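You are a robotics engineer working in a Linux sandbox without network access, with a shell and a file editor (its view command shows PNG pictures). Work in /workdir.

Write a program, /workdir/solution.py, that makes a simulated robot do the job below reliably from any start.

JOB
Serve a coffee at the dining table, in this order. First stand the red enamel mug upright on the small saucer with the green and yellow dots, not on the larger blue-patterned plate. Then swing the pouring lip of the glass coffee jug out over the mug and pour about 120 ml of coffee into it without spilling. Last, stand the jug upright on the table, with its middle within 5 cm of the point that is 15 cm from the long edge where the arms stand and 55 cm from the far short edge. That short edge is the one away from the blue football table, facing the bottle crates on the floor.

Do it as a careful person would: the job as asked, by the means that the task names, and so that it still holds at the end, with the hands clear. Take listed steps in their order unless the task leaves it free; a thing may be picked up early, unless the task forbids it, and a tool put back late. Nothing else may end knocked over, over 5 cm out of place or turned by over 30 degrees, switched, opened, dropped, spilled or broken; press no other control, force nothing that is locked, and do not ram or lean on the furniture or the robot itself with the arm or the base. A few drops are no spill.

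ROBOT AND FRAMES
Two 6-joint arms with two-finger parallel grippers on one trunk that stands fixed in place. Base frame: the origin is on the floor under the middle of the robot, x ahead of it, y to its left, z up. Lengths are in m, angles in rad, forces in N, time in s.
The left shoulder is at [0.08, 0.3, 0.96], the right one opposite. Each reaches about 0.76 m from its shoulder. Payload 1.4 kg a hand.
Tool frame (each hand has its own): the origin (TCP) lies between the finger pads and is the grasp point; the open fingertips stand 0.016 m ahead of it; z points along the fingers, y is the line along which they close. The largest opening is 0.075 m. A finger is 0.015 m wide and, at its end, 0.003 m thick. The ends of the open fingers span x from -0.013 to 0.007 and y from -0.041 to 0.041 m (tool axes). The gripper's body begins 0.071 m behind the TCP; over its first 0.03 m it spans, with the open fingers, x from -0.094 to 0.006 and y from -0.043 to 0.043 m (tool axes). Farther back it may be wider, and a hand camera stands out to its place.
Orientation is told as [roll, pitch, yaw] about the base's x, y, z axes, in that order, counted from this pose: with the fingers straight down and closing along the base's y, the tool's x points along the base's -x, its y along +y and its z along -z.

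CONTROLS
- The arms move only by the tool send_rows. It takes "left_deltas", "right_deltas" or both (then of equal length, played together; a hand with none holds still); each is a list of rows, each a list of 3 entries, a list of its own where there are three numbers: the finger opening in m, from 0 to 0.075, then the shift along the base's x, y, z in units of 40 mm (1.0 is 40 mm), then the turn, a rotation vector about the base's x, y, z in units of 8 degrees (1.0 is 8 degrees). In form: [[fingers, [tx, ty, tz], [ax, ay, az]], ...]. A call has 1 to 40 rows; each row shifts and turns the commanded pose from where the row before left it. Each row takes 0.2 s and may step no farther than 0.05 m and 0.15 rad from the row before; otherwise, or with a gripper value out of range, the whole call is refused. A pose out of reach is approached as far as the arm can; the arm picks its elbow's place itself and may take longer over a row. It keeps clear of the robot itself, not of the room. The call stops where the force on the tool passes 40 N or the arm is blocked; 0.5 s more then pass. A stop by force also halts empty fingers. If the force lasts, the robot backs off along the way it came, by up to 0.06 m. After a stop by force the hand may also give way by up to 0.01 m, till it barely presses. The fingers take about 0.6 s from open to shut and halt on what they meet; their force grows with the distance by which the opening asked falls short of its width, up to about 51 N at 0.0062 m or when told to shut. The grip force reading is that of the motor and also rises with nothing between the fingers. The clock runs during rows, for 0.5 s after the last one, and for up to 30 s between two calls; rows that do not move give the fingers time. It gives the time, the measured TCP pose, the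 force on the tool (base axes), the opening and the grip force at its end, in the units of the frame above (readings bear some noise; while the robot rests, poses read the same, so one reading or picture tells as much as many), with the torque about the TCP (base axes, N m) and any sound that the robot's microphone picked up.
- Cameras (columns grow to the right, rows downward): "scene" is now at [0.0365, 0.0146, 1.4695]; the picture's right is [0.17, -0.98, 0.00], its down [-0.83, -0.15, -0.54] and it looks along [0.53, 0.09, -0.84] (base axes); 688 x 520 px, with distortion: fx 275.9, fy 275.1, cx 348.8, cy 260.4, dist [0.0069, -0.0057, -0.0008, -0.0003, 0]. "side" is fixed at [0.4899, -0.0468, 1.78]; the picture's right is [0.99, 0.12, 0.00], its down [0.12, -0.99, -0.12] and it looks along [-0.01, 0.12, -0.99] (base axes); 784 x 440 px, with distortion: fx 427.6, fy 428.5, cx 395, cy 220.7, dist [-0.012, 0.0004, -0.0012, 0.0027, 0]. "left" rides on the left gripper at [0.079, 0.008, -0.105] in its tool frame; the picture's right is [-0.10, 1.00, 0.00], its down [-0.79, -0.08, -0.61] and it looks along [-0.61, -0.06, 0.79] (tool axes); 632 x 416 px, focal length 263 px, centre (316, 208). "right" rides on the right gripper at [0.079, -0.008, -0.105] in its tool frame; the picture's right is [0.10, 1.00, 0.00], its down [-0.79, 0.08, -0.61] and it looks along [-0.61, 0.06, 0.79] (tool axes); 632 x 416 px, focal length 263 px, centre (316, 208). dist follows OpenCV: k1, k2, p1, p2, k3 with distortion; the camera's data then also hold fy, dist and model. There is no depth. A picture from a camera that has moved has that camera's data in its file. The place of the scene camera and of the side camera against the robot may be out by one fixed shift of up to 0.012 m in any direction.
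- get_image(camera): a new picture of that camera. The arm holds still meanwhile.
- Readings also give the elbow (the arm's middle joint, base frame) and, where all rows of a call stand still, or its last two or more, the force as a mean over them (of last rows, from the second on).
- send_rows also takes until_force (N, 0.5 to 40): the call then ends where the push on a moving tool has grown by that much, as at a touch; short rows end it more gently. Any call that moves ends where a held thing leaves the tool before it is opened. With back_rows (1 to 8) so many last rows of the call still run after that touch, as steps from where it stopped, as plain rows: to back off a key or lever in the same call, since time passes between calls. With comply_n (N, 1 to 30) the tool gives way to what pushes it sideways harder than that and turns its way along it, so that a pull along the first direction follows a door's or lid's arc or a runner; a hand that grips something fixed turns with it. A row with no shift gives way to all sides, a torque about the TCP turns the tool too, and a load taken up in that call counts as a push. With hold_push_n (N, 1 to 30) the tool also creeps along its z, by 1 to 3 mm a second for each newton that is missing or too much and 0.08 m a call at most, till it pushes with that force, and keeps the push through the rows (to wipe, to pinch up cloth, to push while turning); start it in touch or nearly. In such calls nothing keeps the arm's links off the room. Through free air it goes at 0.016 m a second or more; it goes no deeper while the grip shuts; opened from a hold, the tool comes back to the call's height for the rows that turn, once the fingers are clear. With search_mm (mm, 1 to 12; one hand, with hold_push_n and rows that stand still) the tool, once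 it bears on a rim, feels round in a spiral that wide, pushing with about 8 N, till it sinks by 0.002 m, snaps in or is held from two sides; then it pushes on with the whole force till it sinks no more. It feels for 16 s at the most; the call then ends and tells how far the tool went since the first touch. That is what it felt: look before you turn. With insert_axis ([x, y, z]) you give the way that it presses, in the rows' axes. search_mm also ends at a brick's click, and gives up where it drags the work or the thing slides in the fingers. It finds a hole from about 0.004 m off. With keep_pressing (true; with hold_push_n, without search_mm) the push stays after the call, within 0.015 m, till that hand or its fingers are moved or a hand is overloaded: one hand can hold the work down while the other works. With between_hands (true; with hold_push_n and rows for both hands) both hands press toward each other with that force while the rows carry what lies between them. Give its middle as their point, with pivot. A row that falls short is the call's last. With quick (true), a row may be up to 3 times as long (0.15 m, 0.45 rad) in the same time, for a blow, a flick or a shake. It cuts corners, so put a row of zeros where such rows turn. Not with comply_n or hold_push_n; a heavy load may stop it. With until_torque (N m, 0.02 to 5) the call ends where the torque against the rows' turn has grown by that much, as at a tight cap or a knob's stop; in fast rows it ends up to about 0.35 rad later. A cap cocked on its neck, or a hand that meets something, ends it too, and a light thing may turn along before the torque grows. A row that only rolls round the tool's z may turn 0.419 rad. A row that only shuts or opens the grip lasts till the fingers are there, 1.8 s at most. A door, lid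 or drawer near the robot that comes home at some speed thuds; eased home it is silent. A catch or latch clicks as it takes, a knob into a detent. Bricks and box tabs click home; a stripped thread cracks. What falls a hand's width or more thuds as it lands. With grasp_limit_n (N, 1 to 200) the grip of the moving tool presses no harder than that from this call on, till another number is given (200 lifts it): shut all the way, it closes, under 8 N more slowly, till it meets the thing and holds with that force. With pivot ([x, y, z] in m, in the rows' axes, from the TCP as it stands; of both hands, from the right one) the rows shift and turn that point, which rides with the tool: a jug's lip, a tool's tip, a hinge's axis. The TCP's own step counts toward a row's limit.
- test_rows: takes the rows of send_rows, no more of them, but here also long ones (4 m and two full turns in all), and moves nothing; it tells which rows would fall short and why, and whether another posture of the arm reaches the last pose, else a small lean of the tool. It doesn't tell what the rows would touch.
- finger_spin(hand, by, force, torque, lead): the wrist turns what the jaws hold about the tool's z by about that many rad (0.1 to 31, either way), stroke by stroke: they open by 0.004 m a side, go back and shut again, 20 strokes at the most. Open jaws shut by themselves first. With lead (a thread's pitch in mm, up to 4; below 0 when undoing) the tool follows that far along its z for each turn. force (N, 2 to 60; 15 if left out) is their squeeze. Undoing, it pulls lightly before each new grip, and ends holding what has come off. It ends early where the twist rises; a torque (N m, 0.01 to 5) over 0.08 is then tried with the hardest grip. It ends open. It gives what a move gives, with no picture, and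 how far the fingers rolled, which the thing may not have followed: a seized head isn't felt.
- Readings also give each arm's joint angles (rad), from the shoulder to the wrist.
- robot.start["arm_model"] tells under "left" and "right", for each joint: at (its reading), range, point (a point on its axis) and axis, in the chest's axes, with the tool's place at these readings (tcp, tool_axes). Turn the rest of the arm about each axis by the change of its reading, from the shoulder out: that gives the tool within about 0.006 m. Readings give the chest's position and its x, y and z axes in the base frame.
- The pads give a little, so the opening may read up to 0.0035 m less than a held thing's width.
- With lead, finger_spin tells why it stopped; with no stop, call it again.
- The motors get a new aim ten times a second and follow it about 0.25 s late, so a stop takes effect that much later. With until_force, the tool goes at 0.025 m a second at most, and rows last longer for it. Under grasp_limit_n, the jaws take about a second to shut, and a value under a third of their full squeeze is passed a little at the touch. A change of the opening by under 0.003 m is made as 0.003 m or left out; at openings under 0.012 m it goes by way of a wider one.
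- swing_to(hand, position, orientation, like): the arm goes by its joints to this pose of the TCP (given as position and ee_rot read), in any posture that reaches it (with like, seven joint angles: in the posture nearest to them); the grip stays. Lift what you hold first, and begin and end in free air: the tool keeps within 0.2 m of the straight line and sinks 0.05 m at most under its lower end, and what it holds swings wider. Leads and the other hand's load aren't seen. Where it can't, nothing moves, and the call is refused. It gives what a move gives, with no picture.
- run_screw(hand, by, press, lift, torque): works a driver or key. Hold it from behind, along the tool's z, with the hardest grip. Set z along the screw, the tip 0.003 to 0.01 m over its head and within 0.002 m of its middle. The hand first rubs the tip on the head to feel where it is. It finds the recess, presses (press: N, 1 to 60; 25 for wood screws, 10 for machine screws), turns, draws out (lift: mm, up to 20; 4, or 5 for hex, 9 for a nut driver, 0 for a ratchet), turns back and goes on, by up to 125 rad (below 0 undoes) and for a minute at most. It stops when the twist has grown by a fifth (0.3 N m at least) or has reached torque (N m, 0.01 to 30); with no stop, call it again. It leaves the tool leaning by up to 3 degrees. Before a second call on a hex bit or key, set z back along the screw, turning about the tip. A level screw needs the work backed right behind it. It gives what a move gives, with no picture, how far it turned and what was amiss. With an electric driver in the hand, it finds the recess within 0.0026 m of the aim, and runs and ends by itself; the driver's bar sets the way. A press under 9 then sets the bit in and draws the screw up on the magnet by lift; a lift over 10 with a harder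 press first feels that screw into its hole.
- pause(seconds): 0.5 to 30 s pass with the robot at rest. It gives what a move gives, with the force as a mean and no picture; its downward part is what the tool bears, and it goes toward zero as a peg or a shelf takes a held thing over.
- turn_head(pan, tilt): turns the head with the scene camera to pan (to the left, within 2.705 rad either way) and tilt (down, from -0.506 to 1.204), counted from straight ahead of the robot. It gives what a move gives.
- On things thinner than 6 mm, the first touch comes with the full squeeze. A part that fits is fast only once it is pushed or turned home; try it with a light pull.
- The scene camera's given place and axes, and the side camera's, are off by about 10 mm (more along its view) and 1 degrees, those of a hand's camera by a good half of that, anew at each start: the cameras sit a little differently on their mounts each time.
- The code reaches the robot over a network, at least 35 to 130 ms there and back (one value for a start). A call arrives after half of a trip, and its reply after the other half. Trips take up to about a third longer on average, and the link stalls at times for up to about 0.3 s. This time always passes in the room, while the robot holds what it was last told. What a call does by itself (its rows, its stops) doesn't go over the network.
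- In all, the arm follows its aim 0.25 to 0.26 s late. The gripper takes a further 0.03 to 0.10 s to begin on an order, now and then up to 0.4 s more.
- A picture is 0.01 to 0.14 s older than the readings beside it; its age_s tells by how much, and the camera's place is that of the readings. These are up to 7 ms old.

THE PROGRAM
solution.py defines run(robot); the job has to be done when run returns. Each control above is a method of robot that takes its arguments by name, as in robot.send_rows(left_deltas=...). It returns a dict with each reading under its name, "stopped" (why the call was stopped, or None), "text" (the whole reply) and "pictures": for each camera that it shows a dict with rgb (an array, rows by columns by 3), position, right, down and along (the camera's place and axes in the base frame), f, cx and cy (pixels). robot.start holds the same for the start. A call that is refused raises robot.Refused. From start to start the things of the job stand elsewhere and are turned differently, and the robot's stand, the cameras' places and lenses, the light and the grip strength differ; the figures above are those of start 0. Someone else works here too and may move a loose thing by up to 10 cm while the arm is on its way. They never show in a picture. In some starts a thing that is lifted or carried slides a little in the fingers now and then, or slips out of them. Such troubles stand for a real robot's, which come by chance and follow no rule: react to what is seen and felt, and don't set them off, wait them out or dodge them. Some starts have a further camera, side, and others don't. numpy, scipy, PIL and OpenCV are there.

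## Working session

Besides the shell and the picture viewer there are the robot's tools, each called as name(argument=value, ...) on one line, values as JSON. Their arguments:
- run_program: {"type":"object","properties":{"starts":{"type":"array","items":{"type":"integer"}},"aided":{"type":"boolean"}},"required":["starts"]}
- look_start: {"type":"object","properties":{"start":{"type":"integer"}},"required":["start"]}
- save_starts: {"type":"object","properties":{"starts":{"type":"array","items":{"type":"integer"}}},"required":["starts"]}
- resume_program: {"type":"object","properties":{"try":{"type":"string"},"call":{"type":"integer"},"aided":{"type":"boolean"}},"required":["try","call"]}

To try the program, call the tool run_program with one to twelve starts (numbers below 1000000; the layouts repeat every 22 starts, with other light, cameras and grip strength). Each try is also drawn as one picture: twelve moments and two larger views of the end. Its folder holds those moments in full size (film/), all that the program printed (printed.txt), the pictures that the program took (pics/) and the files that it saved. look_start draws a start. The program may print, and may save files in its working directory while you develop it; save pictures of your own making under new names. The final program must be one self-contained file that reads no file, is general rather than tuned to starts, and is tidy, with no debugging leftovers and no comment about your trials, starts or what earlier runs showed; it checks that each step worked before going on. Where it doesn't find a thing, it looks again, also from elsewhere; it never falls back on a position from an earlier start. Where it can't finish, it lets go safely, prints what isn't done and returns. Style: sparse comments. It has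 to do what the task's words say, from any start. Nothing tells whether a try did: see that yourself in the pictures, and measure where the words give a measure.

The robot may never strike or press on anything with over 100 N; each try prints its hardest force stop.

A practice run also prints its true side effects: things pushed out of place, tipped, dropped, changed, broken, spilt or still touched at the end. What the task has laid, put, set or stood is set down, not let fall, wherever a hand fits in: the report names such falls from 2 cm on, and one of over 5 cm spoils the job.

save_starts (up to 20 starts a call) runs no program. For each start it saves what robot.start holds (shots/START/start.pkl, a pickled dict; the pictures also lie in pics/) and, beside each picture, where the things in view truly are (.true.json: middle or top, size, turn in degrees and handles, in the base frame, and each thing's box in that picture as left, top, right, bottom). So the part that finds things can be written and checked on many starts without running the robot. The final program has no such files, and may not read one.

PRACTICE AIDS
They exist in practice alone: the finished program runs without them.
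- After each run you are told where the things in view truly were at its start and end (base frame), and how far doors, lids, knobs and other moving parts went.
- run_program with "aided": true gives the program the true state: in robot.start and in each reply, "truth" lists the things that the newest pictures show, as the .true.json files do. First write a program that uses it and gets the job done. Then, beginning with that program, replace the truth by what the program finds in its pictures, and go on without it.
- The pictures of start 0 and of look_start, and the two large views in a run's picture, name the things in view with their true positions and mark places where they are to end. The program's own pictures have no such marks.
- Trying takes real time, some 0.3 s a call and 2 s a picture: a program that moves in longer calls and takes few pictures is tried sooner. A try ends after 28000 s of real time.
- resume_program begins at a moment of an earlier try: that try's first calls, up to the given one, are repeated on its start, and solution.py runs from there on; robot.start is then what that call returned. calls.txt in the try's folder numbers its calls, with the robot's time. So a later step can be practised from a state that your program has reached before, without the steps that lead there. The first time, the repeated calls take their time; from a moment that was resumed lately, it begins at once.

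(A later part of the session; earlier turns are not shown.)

```bash
cd /workdir && cat src/a_math.py src/b_view.py
```

```text
"""Serve a coffee: mug onto the saucer, 120 ml into the mug, jug to its place.

The arms' readings are degrees off, so every grasp is steered by outlines of the things,
fitted in the hand cameras. The amount is read from the coffee's level in the mug.
"""
from collections import namedtuple

import cv2
import numpy as np
from numpy import cos, pi, radians as rad, sin
from scipy.ndimage import binary_opening, distance_transform_edt, map_coordinates
from scipy.spatial.transform import Rotation

X, Y, Z = np.eye(3)
SIDE = {"left": 1, "right": -1}
OPEN = 0.075


class Trouble(Exception):
    """A step that cannot be finished."""


class Slip(Trouble):
    """A load has moved in the fingers, which says nothing against the arm's pose."""


# ---------------------------------------------------------------- geometry

def dot(a, b):
    return np.einsum("...i,...i->...", a, b)


def norm(v):
    return np.sqrt(dot(v, v))


def unit(v):
    return np.asarray(v, float) / np.maximum(norm(v), 1e-12)[..., None]


def along(axis, amount):
    return np.asarray(amount, float)[..., None] * axis


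def turn(axis, angle=1.0):
    vector = along(np.asarray(axis), angle)
    return Rotation.from_rotvec(vector.reshape(-1, 3)).as_matrix().reshape(vector.shape + (3,))


def turn_vector(matrix):
    return Rotation.from_matrix(np.array(matrix)).as_rotvec()


def wrap(angle):
    return (angle + pi) % (2 * pi) - pi


def heading(v):
    return np.arctan2(v[..., 1], v[..., 0])


def level(angle):
    return along(X, cos(angle)) + along(Y, sin(angle))


def between(a, b):
    """The shortest turn that takes direction a to direction b."""
    axis = np.cross(a, b)
    return turn(unit(axis), np.arctan2(norm(axis), a @ b))


def soft(value, low, high):
    return np.clip((value - low) / (high - low), 0, 1)


def combinations(*choices):
    return [grid.ravel() for grid in np.meshgrid(*choices, indexing="ij")]


class Pose:
    """A place with axes, or an array of them."""

    def __init__(self, p=(0, 0, 0), R=np.eye(3)):
        shape = np.broadcast_shapes(np.shape(p)[:-1], R.shape[:-2])
        self.p, self.R = np.zeros(shape + (3,)) + p, np.broadcast_to(R, shape + (3, 3))

    def __call__(self, points):
        return np.einsum("...ij,...j->...i", self.R, points) + self.p

    def __matmul__(self, other):
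        return Pose(self(other.p), self.R @ other.R)

    def __add__(self, shift):
        return Pose(self.p + shift, self.R)

    def __getitem__(self, index):
        return Pose(self.p[index], self.R[index])

    @property
    def inverse(self):
        return Pose(R=self.R.swapaxes(-1, -2)) @ Pose(-self.p)

    @property
    def up(self):
        return self.R[..., 2]

    @property
    def yaw(self):
        return heading(self.R[..., 0])

    @property
    def tilt(self):
        return np.arccos(np.clip(self.up[..., 2], -1, 1))

    def turned(self, matrix, about):
        return Pose(about, matrix) @ Pose(self.p - about, self.R)

    def back(self, distance):
        return self + along(self.up, -distance)

    def place(self, balls):
        """Balls (x, y, z, radius) that ride with the pose."""
        centres = balls[:, :3] @ self.R.swapaxes(-1, -2) + self.p[..., None, :]
        return np.concatenate([centres, np.broadcast_to(balls[:, 3:], centres.shape[:-1] + (1,))], -1)


def upright(p, yaw=0.0):
    return Pose(p, turn(Z, yaw))


def gap(these, those):
    """The least distance between two sets of balls."""
    apart = norm(these[..., :, None, :3] - those[..., None, :, :3])
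    return (apart - these[..., :, None, 3] - those[..., None, :, 3]).min((-1, -2))


# ---------------------------------------------------------------- the arms' reach, bulk and sag

FINGERS_DOWN = np.diag([-1.0, 1.0, -1.0])
JOINT_LOW = np.array([-2.58, -1.53, 0.04, -1.53, 0.04, -2.05])
JOINT_HIGH = np.array([3.01, 2.05, 3.05, 1.53, 3.10, 2.05])
STIFFNESS = np.array([80, 80, 80, 13, 13, 13])
SHOULDER = np.array([0.06, -0.3, 0.96])
UPPER_ARM, FOREARM, WRIST = 0.264, 0.2522, 0.074
HAND = np.array([0.044, 0, 0.1663])
HAND_BALLS = np.array([[0, 0, 0, 0.02], [-0.02, 0, -0.04, 0.035], [-0.044, 0, -0.085, 0.06],
                       [-0.044, 0, -0.13, 0.045], [0.04, 0, -0.11, 0.03], [0.079, 0, -0.105, 0.03]])
# Place along the links (0 shoulder, 1 elbow, 2 and 3 wrist joints) and radius.
ARM_BALLS = np.array([[3, 0.05], [2, 0.05], [1.67, 0.045], [1.33, 0.055], [1, 0.07], [0.65, 0.055], [0.3, 0.055]])

Load = namedtuple("Load", "weight middle")
NO_LOAD = Load(0.0, 0 * Z)


def pointing(yaw, dip, roll=0.0):
    """Tool axes with the fingers along a heading and dipped below the level."""
    return turn(Z, yaw) @ turn(Y, dip - pi / 2) @ FINGERS_DOWN @ turn(Z, roll)


def bearing(hand, p):
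    return heading(p - SHOULDER * [1, -SIDE[hand], 1])


def as_right(hand, pose):
    """Mirrors a pose of the left arm into one of the right arm, and back."""
    mirror = np.array([1.0, -SIDE[hand], 1.0])
    return Pose(pose.p * mirror, pose.R * np.outer(mirror, mirror))


def joints_for(hand, pose):
    """The joint angles at a tool pose, and how much farther the arm could stretch."""
    pose = as_right(hand, pose)
    wrist = pose(-HAND) - SHOULDER
    swing = heading(wrist)
    out, across = level(swing), level(swing + pi / 2)
    pitch = np.arctan2(dot(pose.up, out), pose.up[..., 2]) % (2 * pi)
    bend = -np.arcsin(np.clip(dot(pose.up, across), -1, 1))
    hinge = along(out, cos(pitch)) - along(Z, sin(pitch))
    roll = np.arctan2(-dot(pose.R[..., 1], hinge), dot(pose.R[..., 0], hinge))
    r, h = dot(wrist, out) - 0.02 - WRIST * sin(pitch), wrist[..., 2] - WRIST * cos(pitch)
    span = np.hypot(r, h)
    elbow = np.arccos(np.clip((span ** 2 - UPPER_ARM ** 2 - FOREARM ** 2) / (2 * UPPER_ARM * FOREARM), -1, 1))
    lift = np.arctan2(r, h) - np.arctan2(FOREARM * sin(elbow), UPPER_ARM + FOREARM * cos(elbow))
    angles = [swing, lift, elbow + 0.24, pitch - lift - elbow - 0.24, bend + pi / 2, roll]
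    return np.stack(angles, -1), UPPER_ARM + FOREARM - span


def chain(hand, angles):
    """The tool's pose at these joint angles, with a point and the axis of each joint."""
    swing, lift, elbow, wrist, bend, roll = np.moveaxis(angles, -1, 0)
    out, across = level(swing), level(swing + pi / 2)
    points = [SHOULDER + 0 * out, SHOULDER + 0.02 * out]
    for length, pitch in ((UPPER_ARM, lift), (FOREARM, lift + elbow - 0.24), (WRIST, lift + elbow + wrist)):
        points.append(points[-1] + length * (along(out, sin(pitch)) + along(Z, cos(pitch))))
    flange = turn(Z, swing) @ turn(Y, pitch)
    tool = Pose(points[-1], flange @ turn(X, bend - pi / 2) @ turn(Z, roll)) @ Pose(HAND)
    axes, mirror = [Z + 0 * out, across, across, across, flange[..., 0], tool.up], [1, -SIDE[hand], 1]
    return as_right(hand, tool), np.stack(points + points[-1:], -2) * mirror, np.stack(axes, -2) * mirror


def arm_balls(hand, pose):
    points = chain(hand, joints_for(hand, pose)[0])[1][..., 1:5, :]
    centres = (1 - abs(ARM_BALLS[:, :1] - np.arange(4))).clip(0) @ points
    radii = np.broadcast_to(ARM_BALLS[:, 1:], centres.shape[:-1] + (1,))
    return np.concatenate([pose.place(HAND_BALLS), np.concatenate([centres, radii], -1)], -2)


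def braced(hand, pose, load):
    """The pose to command so that the soft joints come to rest at `pose` under a load."""
    if not load.weight:
        return pose
    angles = joints_for(hand, pose)[0]
    tool, points, axes = chain(hand, angles)
    levers = np.cross(axes, tool(load.middle)[..., None, :] - points)[..., 2]
    return chain(hand, angles - SIDE[hand] * load.weight * levers / STIFFNESS)[0] @ tool.inverse @ pose


def slack(hand, pose, load=NO_LOAD):
    """How far the arm stays from its joint limits and its full stretch; below 0 is out of reach."""
    angles, spare = joints_for(hand, pose)
    least = np.minimum(np.minimum(angles - JOINT_LOW, JOINT_HIGH - angles).min(-1), 6 * spare)
    return np.minimum(least, slack(hand, braced(hand, pose, load))) if load.weight else least

# ---------------------------------------------------------------- pictures and outlines

class View:
    """A picture with its camera's pose; `covered` marks what the camera's own hand hides."""

    def __init__(self, picture):
        self.focal = np.array([picture["f"], picture.get("fy", picture["f"])])
        self.centre = np.array([picture["cx"], picture["cy"]])
        rgb = np.ascontiguousarray(picture["rgb"])
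        if picture.get("dist") is not None:
            lens = np.array([[self.focal[0], 0, self.centre[0]], [0, self.focal[1], self.centre[1]], Z])
            rgb = cv2.undistort(rgb, lens, np.asarray(picture["dist"], float))
        self.rgb = cv2.GaussianBlur(rgb.astype(np.float32), (0, 0), 0.6)
        axes = np.array([picture["right"], picture["down"], picture["along"]]).T
        self.pose = Pose(picture["position"], turn(turn_vector(axes)))
        self.covered = np.ones(rgb.shape[:2], np.uint8)
        self.covered[3:-3, 3:-3] = 0

    def project(self, points):
        q = (points - self.pose.p) @ self.pose.R
        return q[..., :2] / np.maximum(q[..., 2:], 0.01) * self.focal + self.centre

    def ray(self, pixels):
        q = (np.asarray(pixels) - self.centre) / self.focal
        return q @ self.pose.R[:, :2].T + self.pose.up

    def colours(self, pixels, image=None):
        grid = pixels.reshape(len(pixels), -1, 2).astype(np.float32)
        image = self.rgb if image is None else image
        found = cv2.remap(image, grid, None, cv2.INTER_LINEAR, borderMode=cv2.BORDER_REPLICATE)
        return found.reshape(pixels.shape[:-1] + image.shape[2:])

    def shows(self, pixels):
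        u, v = np.moveaxis(np.clip(np.rint(pixels), 0, np.array(self.covered.shape[::-1]) - 1).astype(int), -1, 0)
        return self.covered[v, u] == 0

    def cover(self, points):
        hull = cv2.convexHull(np.clip(self.project(points), -3000, 3000).astype(np.int32))
        cv2.fillConvexPoly(self.covered, hull, 1)
        cv2.polylines(self.covered, [hull], True, 1, 5)

    def cover_balls(self, balls):
        for centre, radius in zip(balls[:, :3], balls[:, 3]):
            if dot(centre - self.pose.p, self.pose.up) > radius:
                facing = between(Z, centre - self.pose.p)
                self.cover(centre + ring(radius, 0, 12) @ facing.T)


# An outline is an array of samples: point, tangent, inward direction, and the colour
# weights under which the inside is the brighter side.
DARK = (-1.0, 0.0, 0.0)
BLACK = (-0.17, -0.17, -0.17)
RED = (0.3, -1.0, 0.0)
COOL = (-0.6, 0.2, 0.7)
GREY = (-1.0, 0.0, 0.8)
DIM = (-0.4, -0.4, -0.4)


def shade(rgb, tints):
    """Brightness under these weights. Black has to be colourless as well as dark."""
    return dot(rgb, tints) - 0.6 * np.ptp(rgb, axis=-1) * (tints == BLACK).all(-1)


def stroke(points, tangents, inward, tint):
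    return np.stack(np.broadcast_arrays(points, tangents, inward, np.array(tint)), 1)


def line(a, b, count):
    a, b = np.array(a, float), np.array(b, float)
    return a + (np.arange(count)[:, None] + 0.5) / count * (b - a), np.tile(unit(b - a), (count, 1))


def arc(radius, z, middle, half, count):
    angles = middle + half * (2 * (np.arange(count) + 0.5) / count - 1)
    return radius * level(angles) + z * Z, level(angles + pi / 2)


def ring(radius, z, count=8):
    return arc(radius, z, 0, pi, count)[0]


def hoop(radius, z, middle, half, count, side, tint):
    """An arc of the edge of a level surface, which lies outside it (side 1) or inside it (side -1)."""
    points, tangents = arc(radius, z, middle, half, count)
    return stroke(points, tangents, side * np.cross(tangents, Z), tint)


def tube(axis, tangents, radius, eye, tint):
    """Both flanks of a rod as seen from the eye."""
    sight = eye - axis
    square = sight - tangents * (sight * tangents).sum(1)[:, None]
    k = np.minimum(radius / norm(square), 0.9)[:, None]
    across, toward = unit(np.cross(tangents, square)), unit(square)
    radius = np.reshape(radius, (-1, 1))
    flanks = [s * across * np.sqrt(1 - k * k) + toward * k for s in (1, -1)]
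    return np.vstack([stroke(axis + radius * out, tangents, -out, tint) for out in flanks])


Trace = namedtuple("Trace", "points pixels normals tints")


def trace(view, outline, pose):
    """The visible samples of an outline in the picture, with their outward normals."""
    samples = outline(pose.inverse(view.pose.p))
    points = pose(samples[:, 0])
    pixels = view.project(points)
    onward, inward = (view.project(points + 1e-4 * samples[:, i] @ pose.R.T) - pixels for i in (1, 2))
    normals = unit(onward[:, ::-1] * [1, -1])
    normals *= -np.sign((normals * inward).sum(1))[:, None]
    keep = view.shows(pixels)
    return Trace(samples[keep, 0], pixels[keep], normals[keep], samples[keep, 3])


def find_edges(view, seen, reach):
    """For each sample, the best edge along its normal, and how far to trust it."""
    steps = np.arange(-reach - 1.5, reach + 1.6, 0.5)
    spots = seen.pixels[:, None] + steps[:, None] * seen.normals[:, None]
    aside = seen.normals[:, None, ::-1] * [1, -1]
    rgb = sum(view.colours(spots + s * aside) for s in (-1.2, 0, 1.2)) / 3
    value = shade(rgb, seen.tints[:, None]) / (rgb.mean((1, 2))[:, None] + 25)
    drop, steps = value[:, :-4] - value[:, 4:], steps[2:-2]
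    peak = (drop[:, 1:-1] >= drop[:, :-2]) & (drop[:, 1:-1] > drop[:, 2:])
    merit = peak * np.minimum(drop[:, 1:-1], 0.3) * np.exp(-0.4 * (steps[1:-1] / reach) ** 2)
    best, row = merit.argmax(1) + 1, np.arange(len(drop))
    a, b, c = (drop[row, best + i] for i in (-1, 0, 1))
    offset = steps[best] + 0.25 * np.clip((a - c) / np.minimum(a - 2 * b + c, -1e-6), -1, 1)
    return seen.pixels + offset[:, None] * seen.normals, np.clip((merit.max(1) - 0.03) / 0.08, 0, 1)


Fit = namedtuple("Fit", "pose quality")
NO_FIT = Fit(None, 0.0)
CENTRE = 0.06 * Z


def refine(views, outline, guess, spread, reaches=(6, 4, 3, 2, 2), pivot=CENTRE, prior=None):
    """Pull an outline onto the pictures' edges; spread bounds the shift and the turn about the pivot."""
    pose, prior, stiff = guess, prior or guess, 1 / np.asarray(spread) ** 2
    for reach in reaches:
        traces = [(view, trace(view, outline, pose)) for view in views]
        found = [(view, seen, *find_edges(view, seen, reach)) for view, seen in traces if len(seen.points) > 11]
        if not found:
            return NO_FIT
        for _ in range(4):
            rows, misses, middle = [], [], pose(pivot)
            for view, seen, edges, _ in found:
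                points = pose(seen.points)
                q = view.pose.inverse(points)
                scaled = seen.normals * view.focal / q[:, 2:]
                slope = np.c_[scaled, -(scaled * q[:, :2]).sum(1) / q[:, 2]] @ view.pose.R.T
                rows.append(np.c_[slope, np.cross(points - middle, slope)])
                misses.append(((edges - view.project(points)) * seen.normals).sum(1))
            rows, miss, trust = np.vstack(rows), np.concatenate(misses), np.concatenate([f[3] for f in found])
            weight = trust / (1 + (miss / (0.3 * reach)) ** 2)
            drift = np.r_[middle - prior(pivot), turn_vector(pose.R @ prior.R.T)]
            step = np.linalg.solve((rows.T * weight) @ rows + np.diag(stiff), rows.T @ (weight * miss) - stiff * drift)
            pose = pose.turned(turn(step[3:]), middle) + step[:3]
    return Fit(pose, float((trust * np.exp(-0.5 * (miss / 0.9) ** 2)).sum() / (len(miss) + 8)))


def sweep(view, outline, guess, window, ranges, count, pivot=CENTRE):
    """The likeliest poses near a guess, by sliding its outline over the picture at several ranges."""
    pad, tries = window + 6, []
    image = cv2.copyMakeBorder(cv2.GaussianBlur(view.rgb, (0, 0), 1.0), *[pad] * 4, cv2.BORDER_REPLICATE)
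    image /= cv2.blur(image.mean(2), (15, 15))[..., None] + 25
    planes, sight = {}, guess(pivot) - view.pose.p
    for extra in ranges:
        pose = guess + extra * unit(sight)
        seen = trace(view, outline, pose)
        if len(seen.points) < 12:
            continue
        score = np.zeros((2 * window + 1,) * 2, np.float32)
        for pixel, normal, tint in zip(seen.pixels, seen.normals, map(tuple, seen.tints)):
            if tint not in planes:
                planes[tint] = shade(image, np.array(tint))
            inner, outer = (planes[tint][v:v + len(score), u:u + len(score)]
                            for u, v in np.rint(pixel + 6 + np.outer([-2, 2], normal)).astype(int))
            score += np.clip(inner - outer, -0.1, 0.25)
        for v, u in np.argwhere((score == cv2.dilate(score, np.ones((7, 7)))) & (score > 0.6 * score.max())):
            aim = view.ray(view.project(pose(pivot)) + [u - window, v - window])
            moved = pose.turned(between(sight, aim), view.pose.p)
            tries.append((score[v, u] / (len(seen.points) + 8), moved))
    return [pose for _, pose in sorted(tries, key=lambda t: -t[0])[:count]]


def best_of(fits):
    return max(fits, key=lambda fit: fit.quality, default=NO_FIT)


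# ---------------------------------------------------------------- the hand in its own camera

def finger_outline(width):
    edges = [((0.0068, 0.0032, 0.0126), (0.0072, 0.0074, -0.0126), 8, -Y),
             ((0.0072, 0.0074, -0.0126), (0.0075, 0.0144, -0.03), 6, -Y),
             ((0.0068, 0.0008, 0.0146), (0.0068, 0.0012, 0.0146), 2, -Z),
             ((0.0048, 0, 0.0146), (-0.0061, 0, 0.0137), 3, Y),
             ((-0.0061, 0, 0.0137), (-0.039, 0.0014, -0.025), 12, Y)]
    one = np.vstack([stroke(*line(a, b, count), inward, DARK) for a, b, count, inward in edges])
    one[:, 0, 1] += width / 2
    both = np.vstack([one, one * [1, -1, 1]])
    return lambda eye: both


def hand_solids(width):
    """Convex pieces of the gripper, in the tool frame."""
    finger = np.array([[0.007, 0, 0.015], [-0.007, 0, 0.015], [0.007, 0.003, 0.015], [0.008, 0, -0.06],
                       [0.008, 0.028, -0.055], [-0.07, 0, -0.06], [-0.07, 0.028, -0.06]]) + width / 2 * Y
    rail = [[x, y, z] for x in (0.006, -0.09) for y in (-0.07, 0.07) for z in (-0.058, -0.09)]
    return finger, finger * [1, -1, 1], np.array(rail)


def camera_mount(hand):
    right = unit([-0.0977 * SIDE[hand], 0.9952, 0])
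    down = unit(np.cross([-0.609, -0.0598 * SIDE[hand], 0.791], right))
    return Pose([0.0793, 0.0078 * SIDE[hand], -0.1044], np.array([right, down, np.cross(right, down)]).T)


def fit_mount(hand, pictures):
    """The camera's true pose on the hand, from pictures of the open fingers."""
    views, outline, stated = [View(picture) for picture in pictures], finger_outline(OPEN), camera_mount(hand)
    for view in views:
        view.pose = stated
    starts = [Pose(pose.p) for view in views
              for pose in sweep(view, outline, Pose(), 45, np.arange(-0.033, 0.034, 0.003), 3, pivot=0 * Z)]
    spread = [0.01] * 3 + [0.007] * 3
    fit = best_of([refine(views, outline, start, spread, pivot=0 * Z, prior=Pose()) for start in starts])
    return Fit(fit.pose and fit.pose.inverse @ stated, fit.quality)
```

```bash
cd /workdir && cat src/c_things.py src/d_rig.py
```

```text
# ---------------------------------------------------------------- the things
# Each has its origin under its middle. The mug's handle points along x, the jug's along -x.

TABLE_Z = 0.76
TABLE_AHEAD = np.array([0.82, -0.05, TABLE_Z])
TABLE_HALF, TABLE_LEG = np.array([0.42, 0.72]), np.array([0.335, 0.63])
MUG_RIM, MUG_TOP, MUG_BORE, MUG_FLOOR = 0.0394, 0.0783, 0.0365, 0.004
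JUG_LIP = np.array([0.046, 0, 0.105])
SEAT, MIDDLE = 0.008 * Z, 0.04 * Z
ROD, ROD_Z, ROD_END = 0.0072, 0.0945, -0.1019


def mug_body(eye):
    facing, wall, below = heading(eye), line(0.012 * Z, 0.06 * Z, 8), eye[2] < 0.02
    return np.vstack([tube(*arc(MUG_RIM, MUG_TOP, facing, 1.5 if below else pi, 36), 0.0022, eye, DARK),
                      tube(*wall, np.interp(wall[0][:, 2], [0.01, 0.07], [0.0368, 0.0397]), eye, RED),
                      stroke(*arc(0.0376, 0.002, facing + pi * below, 1.0, 14), Z, RED)])


def mug_handle(eye):
    corners = [(0.048, 0, 0.0615), (0.069, 0, 0.058), (0.072, 0, 0.036), (0.05, 0, 0.022)]
    return np.vstack([tube(*line(a, b, 4), 0.004, eye, RED) for a, b in zip(corners, corners[1:])])


def saucer_body(eye):
    return np.vstack([hoop(0.078, 0.0225, 0, pi, 48, -1, COOL), tube(*arc(0.0475, 0.009, 0, pi, 12), 0.001, eye, DARK)])


def jug_belly(eye):
    wall = line(0.01 * Z, 0.04 * Z, 5)
    return np.vstack([tube(*wall, np.interp(wall[0][:, 2], [0.01, 0.04], [0.0488, 0.0559]), eye, DARK),
                      stroke(*arc(0.0457, 0.003, heading(eye), 0.9, 10), Z, DARK)])


def jug_body(eye):
    """The far side of the band shows only from above."""
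    facing, out = heading(eye), np.hypot(*eye[:2])
    near = np.arccos(min(0.0502 / out, 1)) - 0.25
    far = [stroke(*arc(0.0502, 0.0863, facing + pi, 1.0, 12), Z, BLACK),
           stroke(*arc(0.0511, 0.1011, facing + pi, 1.2, 16), -Z, BLACK)]
    return np.vstack([stroke(*arc(0.0502, 0.0863, facing, near, 16), Z, BLACK),
                      stroke(*arc(0.0502, 0.1013, facing, near, 16), -Z, BLACK),
                      tube(*line(0.0863 * Z, 0.1013 * Z, 2), 0.0502, eye, BLACK), jug_belly(eye),
                      *(far if eye[2] > 0.1 + 0.35 * out else [])])


def jug_mouth(eye):
    """The jug tipped toward the eye: its band mirrors the table then, all but the top face."""
    facing = heading(eye)
    return np.vstack([hoop(0.0509, 0.1013, facing, pi, 48, -1, GREY), hoop(0.0472, 0.1013, facing + pi, 1.4, 14, 1, GREY),
                      hoop(0.0445, 0.105, facing / 2, 0.8, 10, -1, DIM),
                      stroke(*arc(0.0502, 0.0863, facing + pi, 1.0, 10), Z, DARK), jug_belly(eye)])


def jug_handle(eye):
    x, z = ROD_END + 0.016, ROD_Z - 0.016
    points, tangents = (part[:, [0, 2, 1]] for part in arc(0.016, 0, 0.75 * pi, pi / 4, 4))
    return np.vstack([tube(*line((-0.056, 0, ROD_Z), (x, 0, ROD_Z), 6), ROD, eye, BLACK),
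                      tube(points + [x, 0, z], tangents, ROD, eye, BLACK),
                      tube(*line((ROD_END, 0, z), (ROD_END, 0, 0.029), 8), ROD, eye, BLACK)])


# Likenesses take the logarithms of red, green and blue, less those of the table's wood.
def like_wood(r, g, b):
    return soft(abs(g - 0.55 * r - 0.45 * b), 0.06, 0.015) * soft(abs(r - b), 0.7, 0.4) * soft(r, -0.9, -0.5)


def like_enamel(r, g, b):
    return soft(r - 1.5 * g + 0.5 * b, 0.2, 0.45)


def like_china(r, g, b):
    return soft(b - r, 0.2, 0.4) * soft(b, 0.3, 0.55)


def like_dots(r, g, b):
    return soft(g - 0.45 * r - 0.55 * b, 0.02, 0.1) * soft(g, -0.2, 0.1)


def like_coffee(r, g, b):
    return soft(r, -0.3, -0.8) * soft(r - g, 0.15, 0.0)


class Thing:
    """What a thing looks like, the balls that hold it (body first), and where it was last seen.

    Its wall is pinched at the radius and height `pinch`, where it leans inward by `lean`.
    """
    handle, pose, plain = None, None, 0.5

    def outline(self, eye):
        return np.vstack([self.body(eye), self.handle(eye)]) if self.handle else self.body(eye)


class Mug(Thing):
    name, body, handle = "mug", staticmethod(mug_body), staticmethod(mug_handle)
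    weight, pinch, lean = 1.8, (0.038, 0.064), rad(-2)
    balls = np.array([[0, 0, 0.025, 0.045], [0, 0, 0.058, 0.045], [0.055, 0, 0.042, 0.028]])
    probes = [(like_enamel, np.vstack([ring(0.028, 0.012), ring(0.028, 0.04), ring(0.025, 0.07)]), 1.0),
              (like_enamel, ring(0.085, 0.04, 12), -1.0)]


class Saucer(Thing):
    name, body, plain = "saucer", staticmethod(saucer_body), 0.38
    balls = np.array([[*point, 0.025] for point in ring(0.058, 0.005, 10)])
    probes = [(like_china, ring(0.062, 0.016, 16), 0.6), (like_china, ring(0.095, 0.02, 16), -0.8),
              (like_dots, np.vstack([ring(0.012, 0.008, 6), ring(0.024, 0.008), ring(0.037, 0.008, 11)]), 0.6)]


class Jug(Thing):
    name, body, handle = "jug", staticmethod(jug_body), staticmethod(jug_handle)
    weight, pinch, lean = 8.2, (0.048, 0.088), rad(13)
    balls = np.array([[0, 0, 0.04, 0.058], [0, 0, 0.075, 0.058], [-0.085, 0, 0.088, 0.026], [-0.1, 0, 0.045, 0.02]])
    probes = [(like_coffee, np.vstack([ring(0.04, 0.012), ring(0.03, 0.03), ring(0.05, 0.094, 12)]), 1.0),
              (like_coffee, ring(0.1, 0.05, 12), -1.0)]


def top_grid(pitch):
    x, y = (np.arange(pitch - half, half, pitch) for half in TABLE_HALF)
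    return np.stack(np.broadcast_arrays(x[:, None], y, 0.0), -1).reshape(-1, 3)


def tones(view, table):
    logs, spots = np.log(view.rgb + 8), view.project(table(top_grid(0.03)))
    if view.shows(spots).sum() < 10:
        return np.zeros((3,) + logs.shape[:2], np.float32)
    return np.moveaxis(logs - np.median(view.colours(spots[view.shows(spots)], logs), 0), -1, 0)


def probe(view, image, points):
    pixels = view.project(points)
    return view.colours(pixels, image) * view.shows(pixels)


def step_strength(inner, outer):
    """How plainly wood gives way to something else, at each of several distances from an edge."""
    return soft(norm(inner - outer), 0.2, 1.2).min(0)


def rough_table(view, tone, wood, colour):
    """The top's direction from its planks; its place from its edges and its two near legs."""
    r, g, b = tone
    cells = np.stack(np.broadcast_arrays(*np.ogrid[-0.7:0.7:0.005, -1.3:1.3:0.005], 0.0), -1)
    middle = cells[70:210, 160:360] + TABLE_AHEAD
    slope = np.gradient(view.colours(view.project(middle), g))
    doubled = (slope[0] + 1j * slope[1]) ** 2 * cv2.erode(probe(view, wood, middle), np.ones((3, 3)))
    frame = upright(TABLE_AHEAD, np.angle((doubled / (abs(doubled) + 0.001)).sum()) / 2)

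    pixels = view.project(frame(cells))
    flat, woody, shown = view.colours(pixels, colour), view.colours(pixels, wood), view.shows(pixels)
    score, half = 0, np.rint(TABLE_HALF / 0.005).astype(int)
    for axis, sign in ((0, -1), (0, 1), (1, -1), (1, 1)):
        inner, outer = (np.array([np.roll(flat, s * sign * k, axis) for k in (1, 2, 4)]) for s in (1, -1))
        edge = step_strength(inner, outer) * np.roll(woody, 4 * sign, axis) * np.roll(shown, -4 * sign, axis)
        length, play = np.ones((2, 2), int)
        length[axis], play[1 - axis] = 2 * half[1 - axis], 7
        side = cv2.blur(cv2.dilate(edge, np.ones(play[::-1])), length.tolist(), borderType=cv2.BORDER_CONSTANT)
        score = score + np.roll(side, -sign * half[axis], axis)
    dark = soft(g, -0.2, -0.9) * soft(r - b, -0.4, -0.2)
    legs = sum(probe(view, dark, frame(cells - depth * Z)) for depth in (0.4, 0.52, 0.64)) / 3
    legs -= np.maximum(np.roll(legs, 30, 1), np.roll(legs, -30, 1))
    for sign in (-1, 1):
        score += 0.5 * np.roll(legs.clip(0), np.rint(TABLE_LEG * [1, sign] / 0.005).astype(int), (0, 1))
    inside = (abs(cells[..., :2]) < [0.28, 0.58]).all(-1)
    return frame @ Pose(cells[inside][score[inside].argmax()])


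def find_table(view):
    """The table top as a rectangle of colour steps. It also levels the camera's pose."""
    r, g, b = tone = tones(view, Pose(TABLE_AHEAD))
    wood = cv2.blur(like_wood(r, g, b), (5, 5))
    colour = cv2.medianBlur(np.dstack([(g - 0.55 * r - 0.45 * b) / 0.05, g / 0.2, (r - b) / 0.25]), 3)
    start = rough_table(view, tone, wood, colour)
    corners = np.r_[TABLE_HALF, 0] * [[-1, -1, 0], [1, -1, 0], [1, 1, 0], [-1, 1, 0], [-1, -1, 0]]
    edge, onward = np.hstack([line(a, b, 50) for a, b in zip(corners, corners[1:])])

    def placed(v):
        table = upright(start.p + v[..., :3] * [1, 1, 0], start.yaw + v[..., 5])
        return table, (table + v[..., :3] * Z).turned(turn(v[..., 3:] * [1, 1, 0]), view.pose.p)

    spread, dice = np.array([0.03, 0.03, 0.012, 0.012, 0.012, 0.025]), np.random.default_rng(0)
    best = spread * dice.normal(size=(40, 6))
    for blur in np.geomspace(0.012, 0.001, 16):
        tries = dice.multivariate_normal(best.mean(0), 1.6 * np.cov(best.T), 240)
        offsets = np.multiply.outer(np.outer([1, -1], blur + np.array([0.003, 0.009, 0.017])), np.cross(Z, onward))
        pixels = view.project(placed(tries)[1][:, None]((edge + offsets)[:, :, None]))
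        seen = view.shows(pixels).all((0, 1)) * view.colours(pixels[0, -1], wood)
        steps = np.array([[view.colours(line_of_pixels, colour) for line_of_pixels in side] for side in pixels])
        merit = (step_strength(*steps) * seen).mean(-1)
        best = tries[np.argsort(0.003 * norm(tries / spread) ** 2 - merit)[:40]]
    table, seen = placed(best.mean(0))
    view.pose = table @ seen.inverse @ view.pose
    return Fit(table, np.median(merit))


def candidates(view, table, thing, count=3):
    """The places on the table whose colours are most like the thing's."""
    places, colours = table(top_grid(0.01)), tones(view, table)
    score = sum(weight * probe(view, like(*colours), places[:, None] + points).mean(1)
                for like, points, weight in thing.probes)
    found = []
    while len(found) < count and score.max() > 0.3:
        best = places[score.argmax()]
        found.append(Fit(Pose(best), score.max()))
        score[norm(places - best) < 0.06] = 0
    return found


def contrast(view, outline, pose):
    seen = trace(view, outline, pose)
    if not len(seen.points):
        return 0.0
    inner, outer = (view.colours(seen.pixels + s * seen.normals) for s in (-1.5, 1.5))
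    return np.clip((shade(inner, seen.tints) - shade(outer, seen.tints)) / (outer.mean(1) + 25), -0.3, 0.3).sum()


def with_handle(view, thing, pose):
    """The pose turned about its own axis to where the handle shows best."""
    if not thing.handle:
        return pose
    turns = [pose @ upright(0 * Z, yaw) for yaw in rad(np.arange(0, 360, 3))]
    return max(turns, key=lambda turned: contrast(view, thing.handle, turned))


# How far to search in pixels and in yaw, the shift and turn to expect, and how often to shake a poor fit loose.
Search = namedtuple("Search", "window yaws spread shakes")
FROM_ABOVE = Search(12, [0], np.array([0.02, 0.02, 0.003, 0.02, 0.02, 0.02]), 0)
ASKEW = Search(12, [0], np.array([0.02, 0.02, 0.004, 0.25, 0.25, 0.25]), 0)
FIRST_LOOK = Search(90, [0, -0.09, 0.09], np.array([0.03, 0.03, 0.03, 0.06, 0.06, 0.12]), 30)
NEXT_LOOK = Search(22, [0], np.array([0.006, 0.006, 0.006, 0.04, 0.04, 0.04]), 20)


def fit_near(view, outline, guess, search):
    """The best fit near a guess; the farther from it a fit lies, the more it has to show."""
    def judged(start):
        fit = refine([view], outline, start, search.spread, prior=Pose(start.p, guess.R))
        if not fit.pose:
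            return fit
        change = np.r_[fit.pose(CENTRE) - guess(CENTRE), turn_vector(fit.pose.R @ guess.R.T)] / search.spread
        return Fit(fit.pose, fit.quality - min(0.015 * change @ change, 0.12))

    ranges = np.arange(-3, 4) * search.window / 4000
    starts = [start for yaw in search.yaws
              for start in sweep(view, outline, guess @ upright(0 * Z, yaw), search.window, ranges, 5)]
    best, dice = best_of(map(judged, [guess, *starts])), np.random.default_rng(0)
    for _ in range(search.shakes):
        if best.pose and best.quality < 0.58:
            centre, (shift, twist) = best.pose(CENTRE), dice.normal(size=(2, 3))
            shaken = best.pose.turned(turn(twist * search.spread[3:]), centre) + 0.002 * shift
            best = best_of([best, judged(shaken + 0.04 * dice.normal() * (centre - view.pose.p))])
    return best


def mug_askew(view, place):
    """The best fit of a mug that leans on something or lies on its side. One that shows its mouth is surer."""
    tilt, axis = combinations(rad([20, 45, 88]), rad(np.arange(0, 360, 40)))
    poses = Pose(R=turn(level(axis), tilt)) @ Pose(-MIDDLE)
    poses.p[:, 2] = MUG_BORE * sin(tilt)
    fits = [fit_near(view, mug_body, pose + place, ASKEW) for pose in poses]
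    return best_of([Fit(pose, quality - 0.12 * (pose.inverse(view.pose.p)[2] < 0.2)) for pose, quality in fits if pose])


def coffee_in_jug(view, pose):
    """The height of the coffee, from the far edge of its surface."""
    def surface(z):
        radius = np.interp(z, [0.01, 0.04, 0.05, 0.086], [0.0488, 0.0559, 0.0555, 0.047])
        return lambda eye: stroke(*arc(radius, z, heading(eye) + pi, 1.1, 30), -Z, DARK)

    heights = np.arange(0.02, 0.075, 0.0005)
    steps = np.array([contrast(view, surface(z), pose) for z in heights])
    return np.average(heights, weights=(steps - 0.7 * steps.max()).clip(1e-9))


def coffee_in_mug(view, pose):
    """The millilitres in the mug, from how far down its far wall is red."""
    heights = np.arange(0.07, MUG_FLOOR, -0.0002)
    facing = heading(pose.inverse(view.pose.p))
    wall = pose(ring(MUG_BORE, 0, 72)[27:45] @ turn(Z, facing + pi).T + along(Z, heights)[:, None])
    r, g, _ = np.moveaxis(view.colours(view.project(wall)), -1, 0)
    red = np.median((r - g) / (r + g + 20), axis=1)
    wet = heights[red < 0.45 * np.maximum.accumulate(red)]
    return 1e6 * pi * MUG_BORE ** 2 * (wet.max(initial=MUG_FLOOR) - MUG_FLOOR)

# ---------------------------------------------------------------- the robot

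def step(a, b):
    return b.p - a.p, turn_vector(b.R @ a.R.T)


def stepped(pose, shift, twist):
    return Pose(pose.p + shift, turn(twist) @ pose.R)


def eased(knots, speed, spin, most):
    """Poses 0.2 s apart along straight legs, easing in and out; speed in m/s, spin in rad/s."""
    legs = [step(a, b) for a, b in zip(knots, knots[1:])]
    times = np.cumsum([0] + [max(norm(shift) / speed, norm(twist) / spin, 1e-3) for shift, twist in legs])
    ramp = min(3, int(times[-1] / 0.4))
    count = min(int(np.ceil(times[-1] / 0.2)) + ramp, most)
    pace = np.minimum(np.minimum(np.arange(1, count + 1), np.arange(count, 0, -1)), ramp + 1)
    path = []
    for t in times[-1] * np.cumsum(pace) / pace.sum():
        i = min(np.searchsorted(times, t), len(legs)) - 1
        part = (t - times[i]) / (times[i + 1] - times[i])
        path.append(stepped(knots[i], part * legs[i][0], part * legs[i][1]))
    return path


class Arm:
    """One arm. It keeps track of the commanded pose, which leads the measured one under a load."""

    def __init__(self, rig, hand):
        self.rig, self.hand = rig, hand
        self.opening, self.gripped, self.load = OPEN, OPEN, NO_LOAD
        self.command = self.aim = self.pose
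        self.twist, self.offset = Pose(), 0 * Z
        self.mount, self.lens, self.failures = camera_mount(hand), None, []

    @property
    def pose(self):
        rolled = Rotation.from_euler("xyz", self.rig.state[self.hand + "_ee_rot"]).as_matrix()
        return Pose(self.rig.state[self.hand + "_position"], rolled @ FINGERS_DOWN)

    @property
    def width(self):
        return self.rig.state[self.hand + "_width"]

    @property
    def wedged(self):
        """The angle by which a handle has tipped between the fingers, from how far it has pushed them apart."""
        return 50 * max(0.0, self.width - self.gripped)

    @property
    def laden(self):
        return self.load.weight > 0 and self.width > 0.001

    def align(self, expected, seen, grip):
        """Note how a thing lies to this arm, against the head's view of it."""
        self.twist, self.offset = grip.inverse @ Pose(R=expected.R.T @ seen.R) @ grip, seen.p - expected.p

    def own(self, poses):
        """Tool poses from the head's view of the table, as this arm has found things to lie."""
        return poses @ self.twist + self.offset

    def common(self, pose):
        """The reverse of `own`."""
        return (pose + -self.offset) @ self.twist.inverse

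    def check_hold(self):
        if abs(self.width - self.gripped) > 0.0035:
            raise Slip(f"the load has slipped in the {self.hand} hand")

    def trust(self, poses):
        """Less than 1 where the fingers would point as they did when something went wrong."""
        return np.prod([1 - 0.5 * soft(norm(poses.up - way), 0.5, 0.1) for way in self.failures], 0)

    def send(self, commands):
        """Play commanded poses, one a row."""
        rows = []
        for command in commands:
            shift, twist = step(self.command, command)
            parts = int(max(norm(shift) / 0.049, norm(twist) / 0.148)) + 1
            rows += [[self.opening, (shift / parts / 0.04).tolist(), (twist / parts / rad(8)).tolist()]] * parts
            self.command = command
        for i in range(0, len(rows), 40):
            reply = self.rig.call("send_rows", **{self.hand + "_deltas": rows[i:i + 40]})
            if reply["stopped"]:
                self.command = self.aim = self.pose
                raise Trouble(f"the {self.hand} arm stopped: {reply['stopped']}")
            if any("out of reach" in key for key in reply):
                self.aim = self.pose
                self.command = braced(self.hand, self.aim, self.load)
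                if self.laden:
                    raise Trouble(f"the {self.hand} arm fell short with its load")
                return

    def course(self, poses, speed, spin, most=80):
        path = eased([self.aim, *poses], speed, spin, most)
        self.aim = path[-1]
        return [braced(self.hand, pose, self.load) for pose in path]

    def taking_up(self, rows):
        """Commands that keep the tool in place while its load grows from nothing."""
        weights = np.linspace(0, self.load.weight, rows + 1)
        return [braced(self.hand, self.aim, Load(weight, self.load.middle)) for weight in weights]

    def move(self, *poses, speed=0.22, spin=0.7):
        commands = self.course(poses, speed, spin)
        self.send(commands + commands[-1:])

    def nudge(self, pose):
        """Move by what the measured pose lacks of `pose`."""
        self.move(stepped(self.aim, *step(self.pose, pose)), speed=0.05, spin=0.25)

    def settle(self, pose, within=0.0015):
        """Work off what friction leaves of a move."""
        for _ in range(3):
            shift, twist = step(self.pose, pose)
            if norm(shift) > within or norm(twist) > 8 * within:
                self.nudge(pose)

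    def grip(self, opening):
        self.opening = opening
        self.send([self.command] * 4)
        self.gripped = self.width

    def calibrate(self, pictures):
        """Find the camera on the hand, and what it can see past the open fingers."""
        fit = fit_mount(self.hand, pictures)
        if fit.quality > 0.3:
            self.mount = fit.pose
        self.lens = View(pictures[-1])
        self.lens.pose = self.mount
        for solid in hand_solids(OPEN):
            self.lens.cover(solid)

    def look(self):
        view = View(self.rig.picture(self.hand))
        view.hand = view.pose @ camera_mount(self.hand).inverse
        view.pose = view.hand @ self.mount
        for solid in hand_solids(self.width):
            view.cover(view.hand(solid))
        return view


class Rig:
    def __init__(self, robot):
        self.robot, self.state = robot, dict(robot.start)
        self.arms = [Arm(self, hand) for hand in SIDE]
        self.head_mount = Pose()

    def other(self, arm):
        return self.arms[arm is self.arms[0]]

    def call(self, control, **arguments):
        try:
            reply = getattr(self.robot, control)(**arguments)
        except self.robot.Refused as refusal:
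            raise Trouble(f"{control} was refused: {refusal}") from refusal
        self.state.update(reply)
        return reply

    def picture(self, camera):
        return self.robot.get_image(camera=camera)["pictures"][camera]

    def look(self, pan, tilt=0.85):
        if norm(np.subtract(self.state["head pan, tilt"], [pan, tilt])) > 0.02:
            self.call("turn_head", pan=float(pan), tilt=tilt)
        view = View(self.picture("scene"))
        view.pose = view.pose @ self.head_mount
        for arm in self.arms:
            view.cover_balls(arm_balls(arm.hand, arm.pose) + [0, 0, 0, 0.015])
        return view
```

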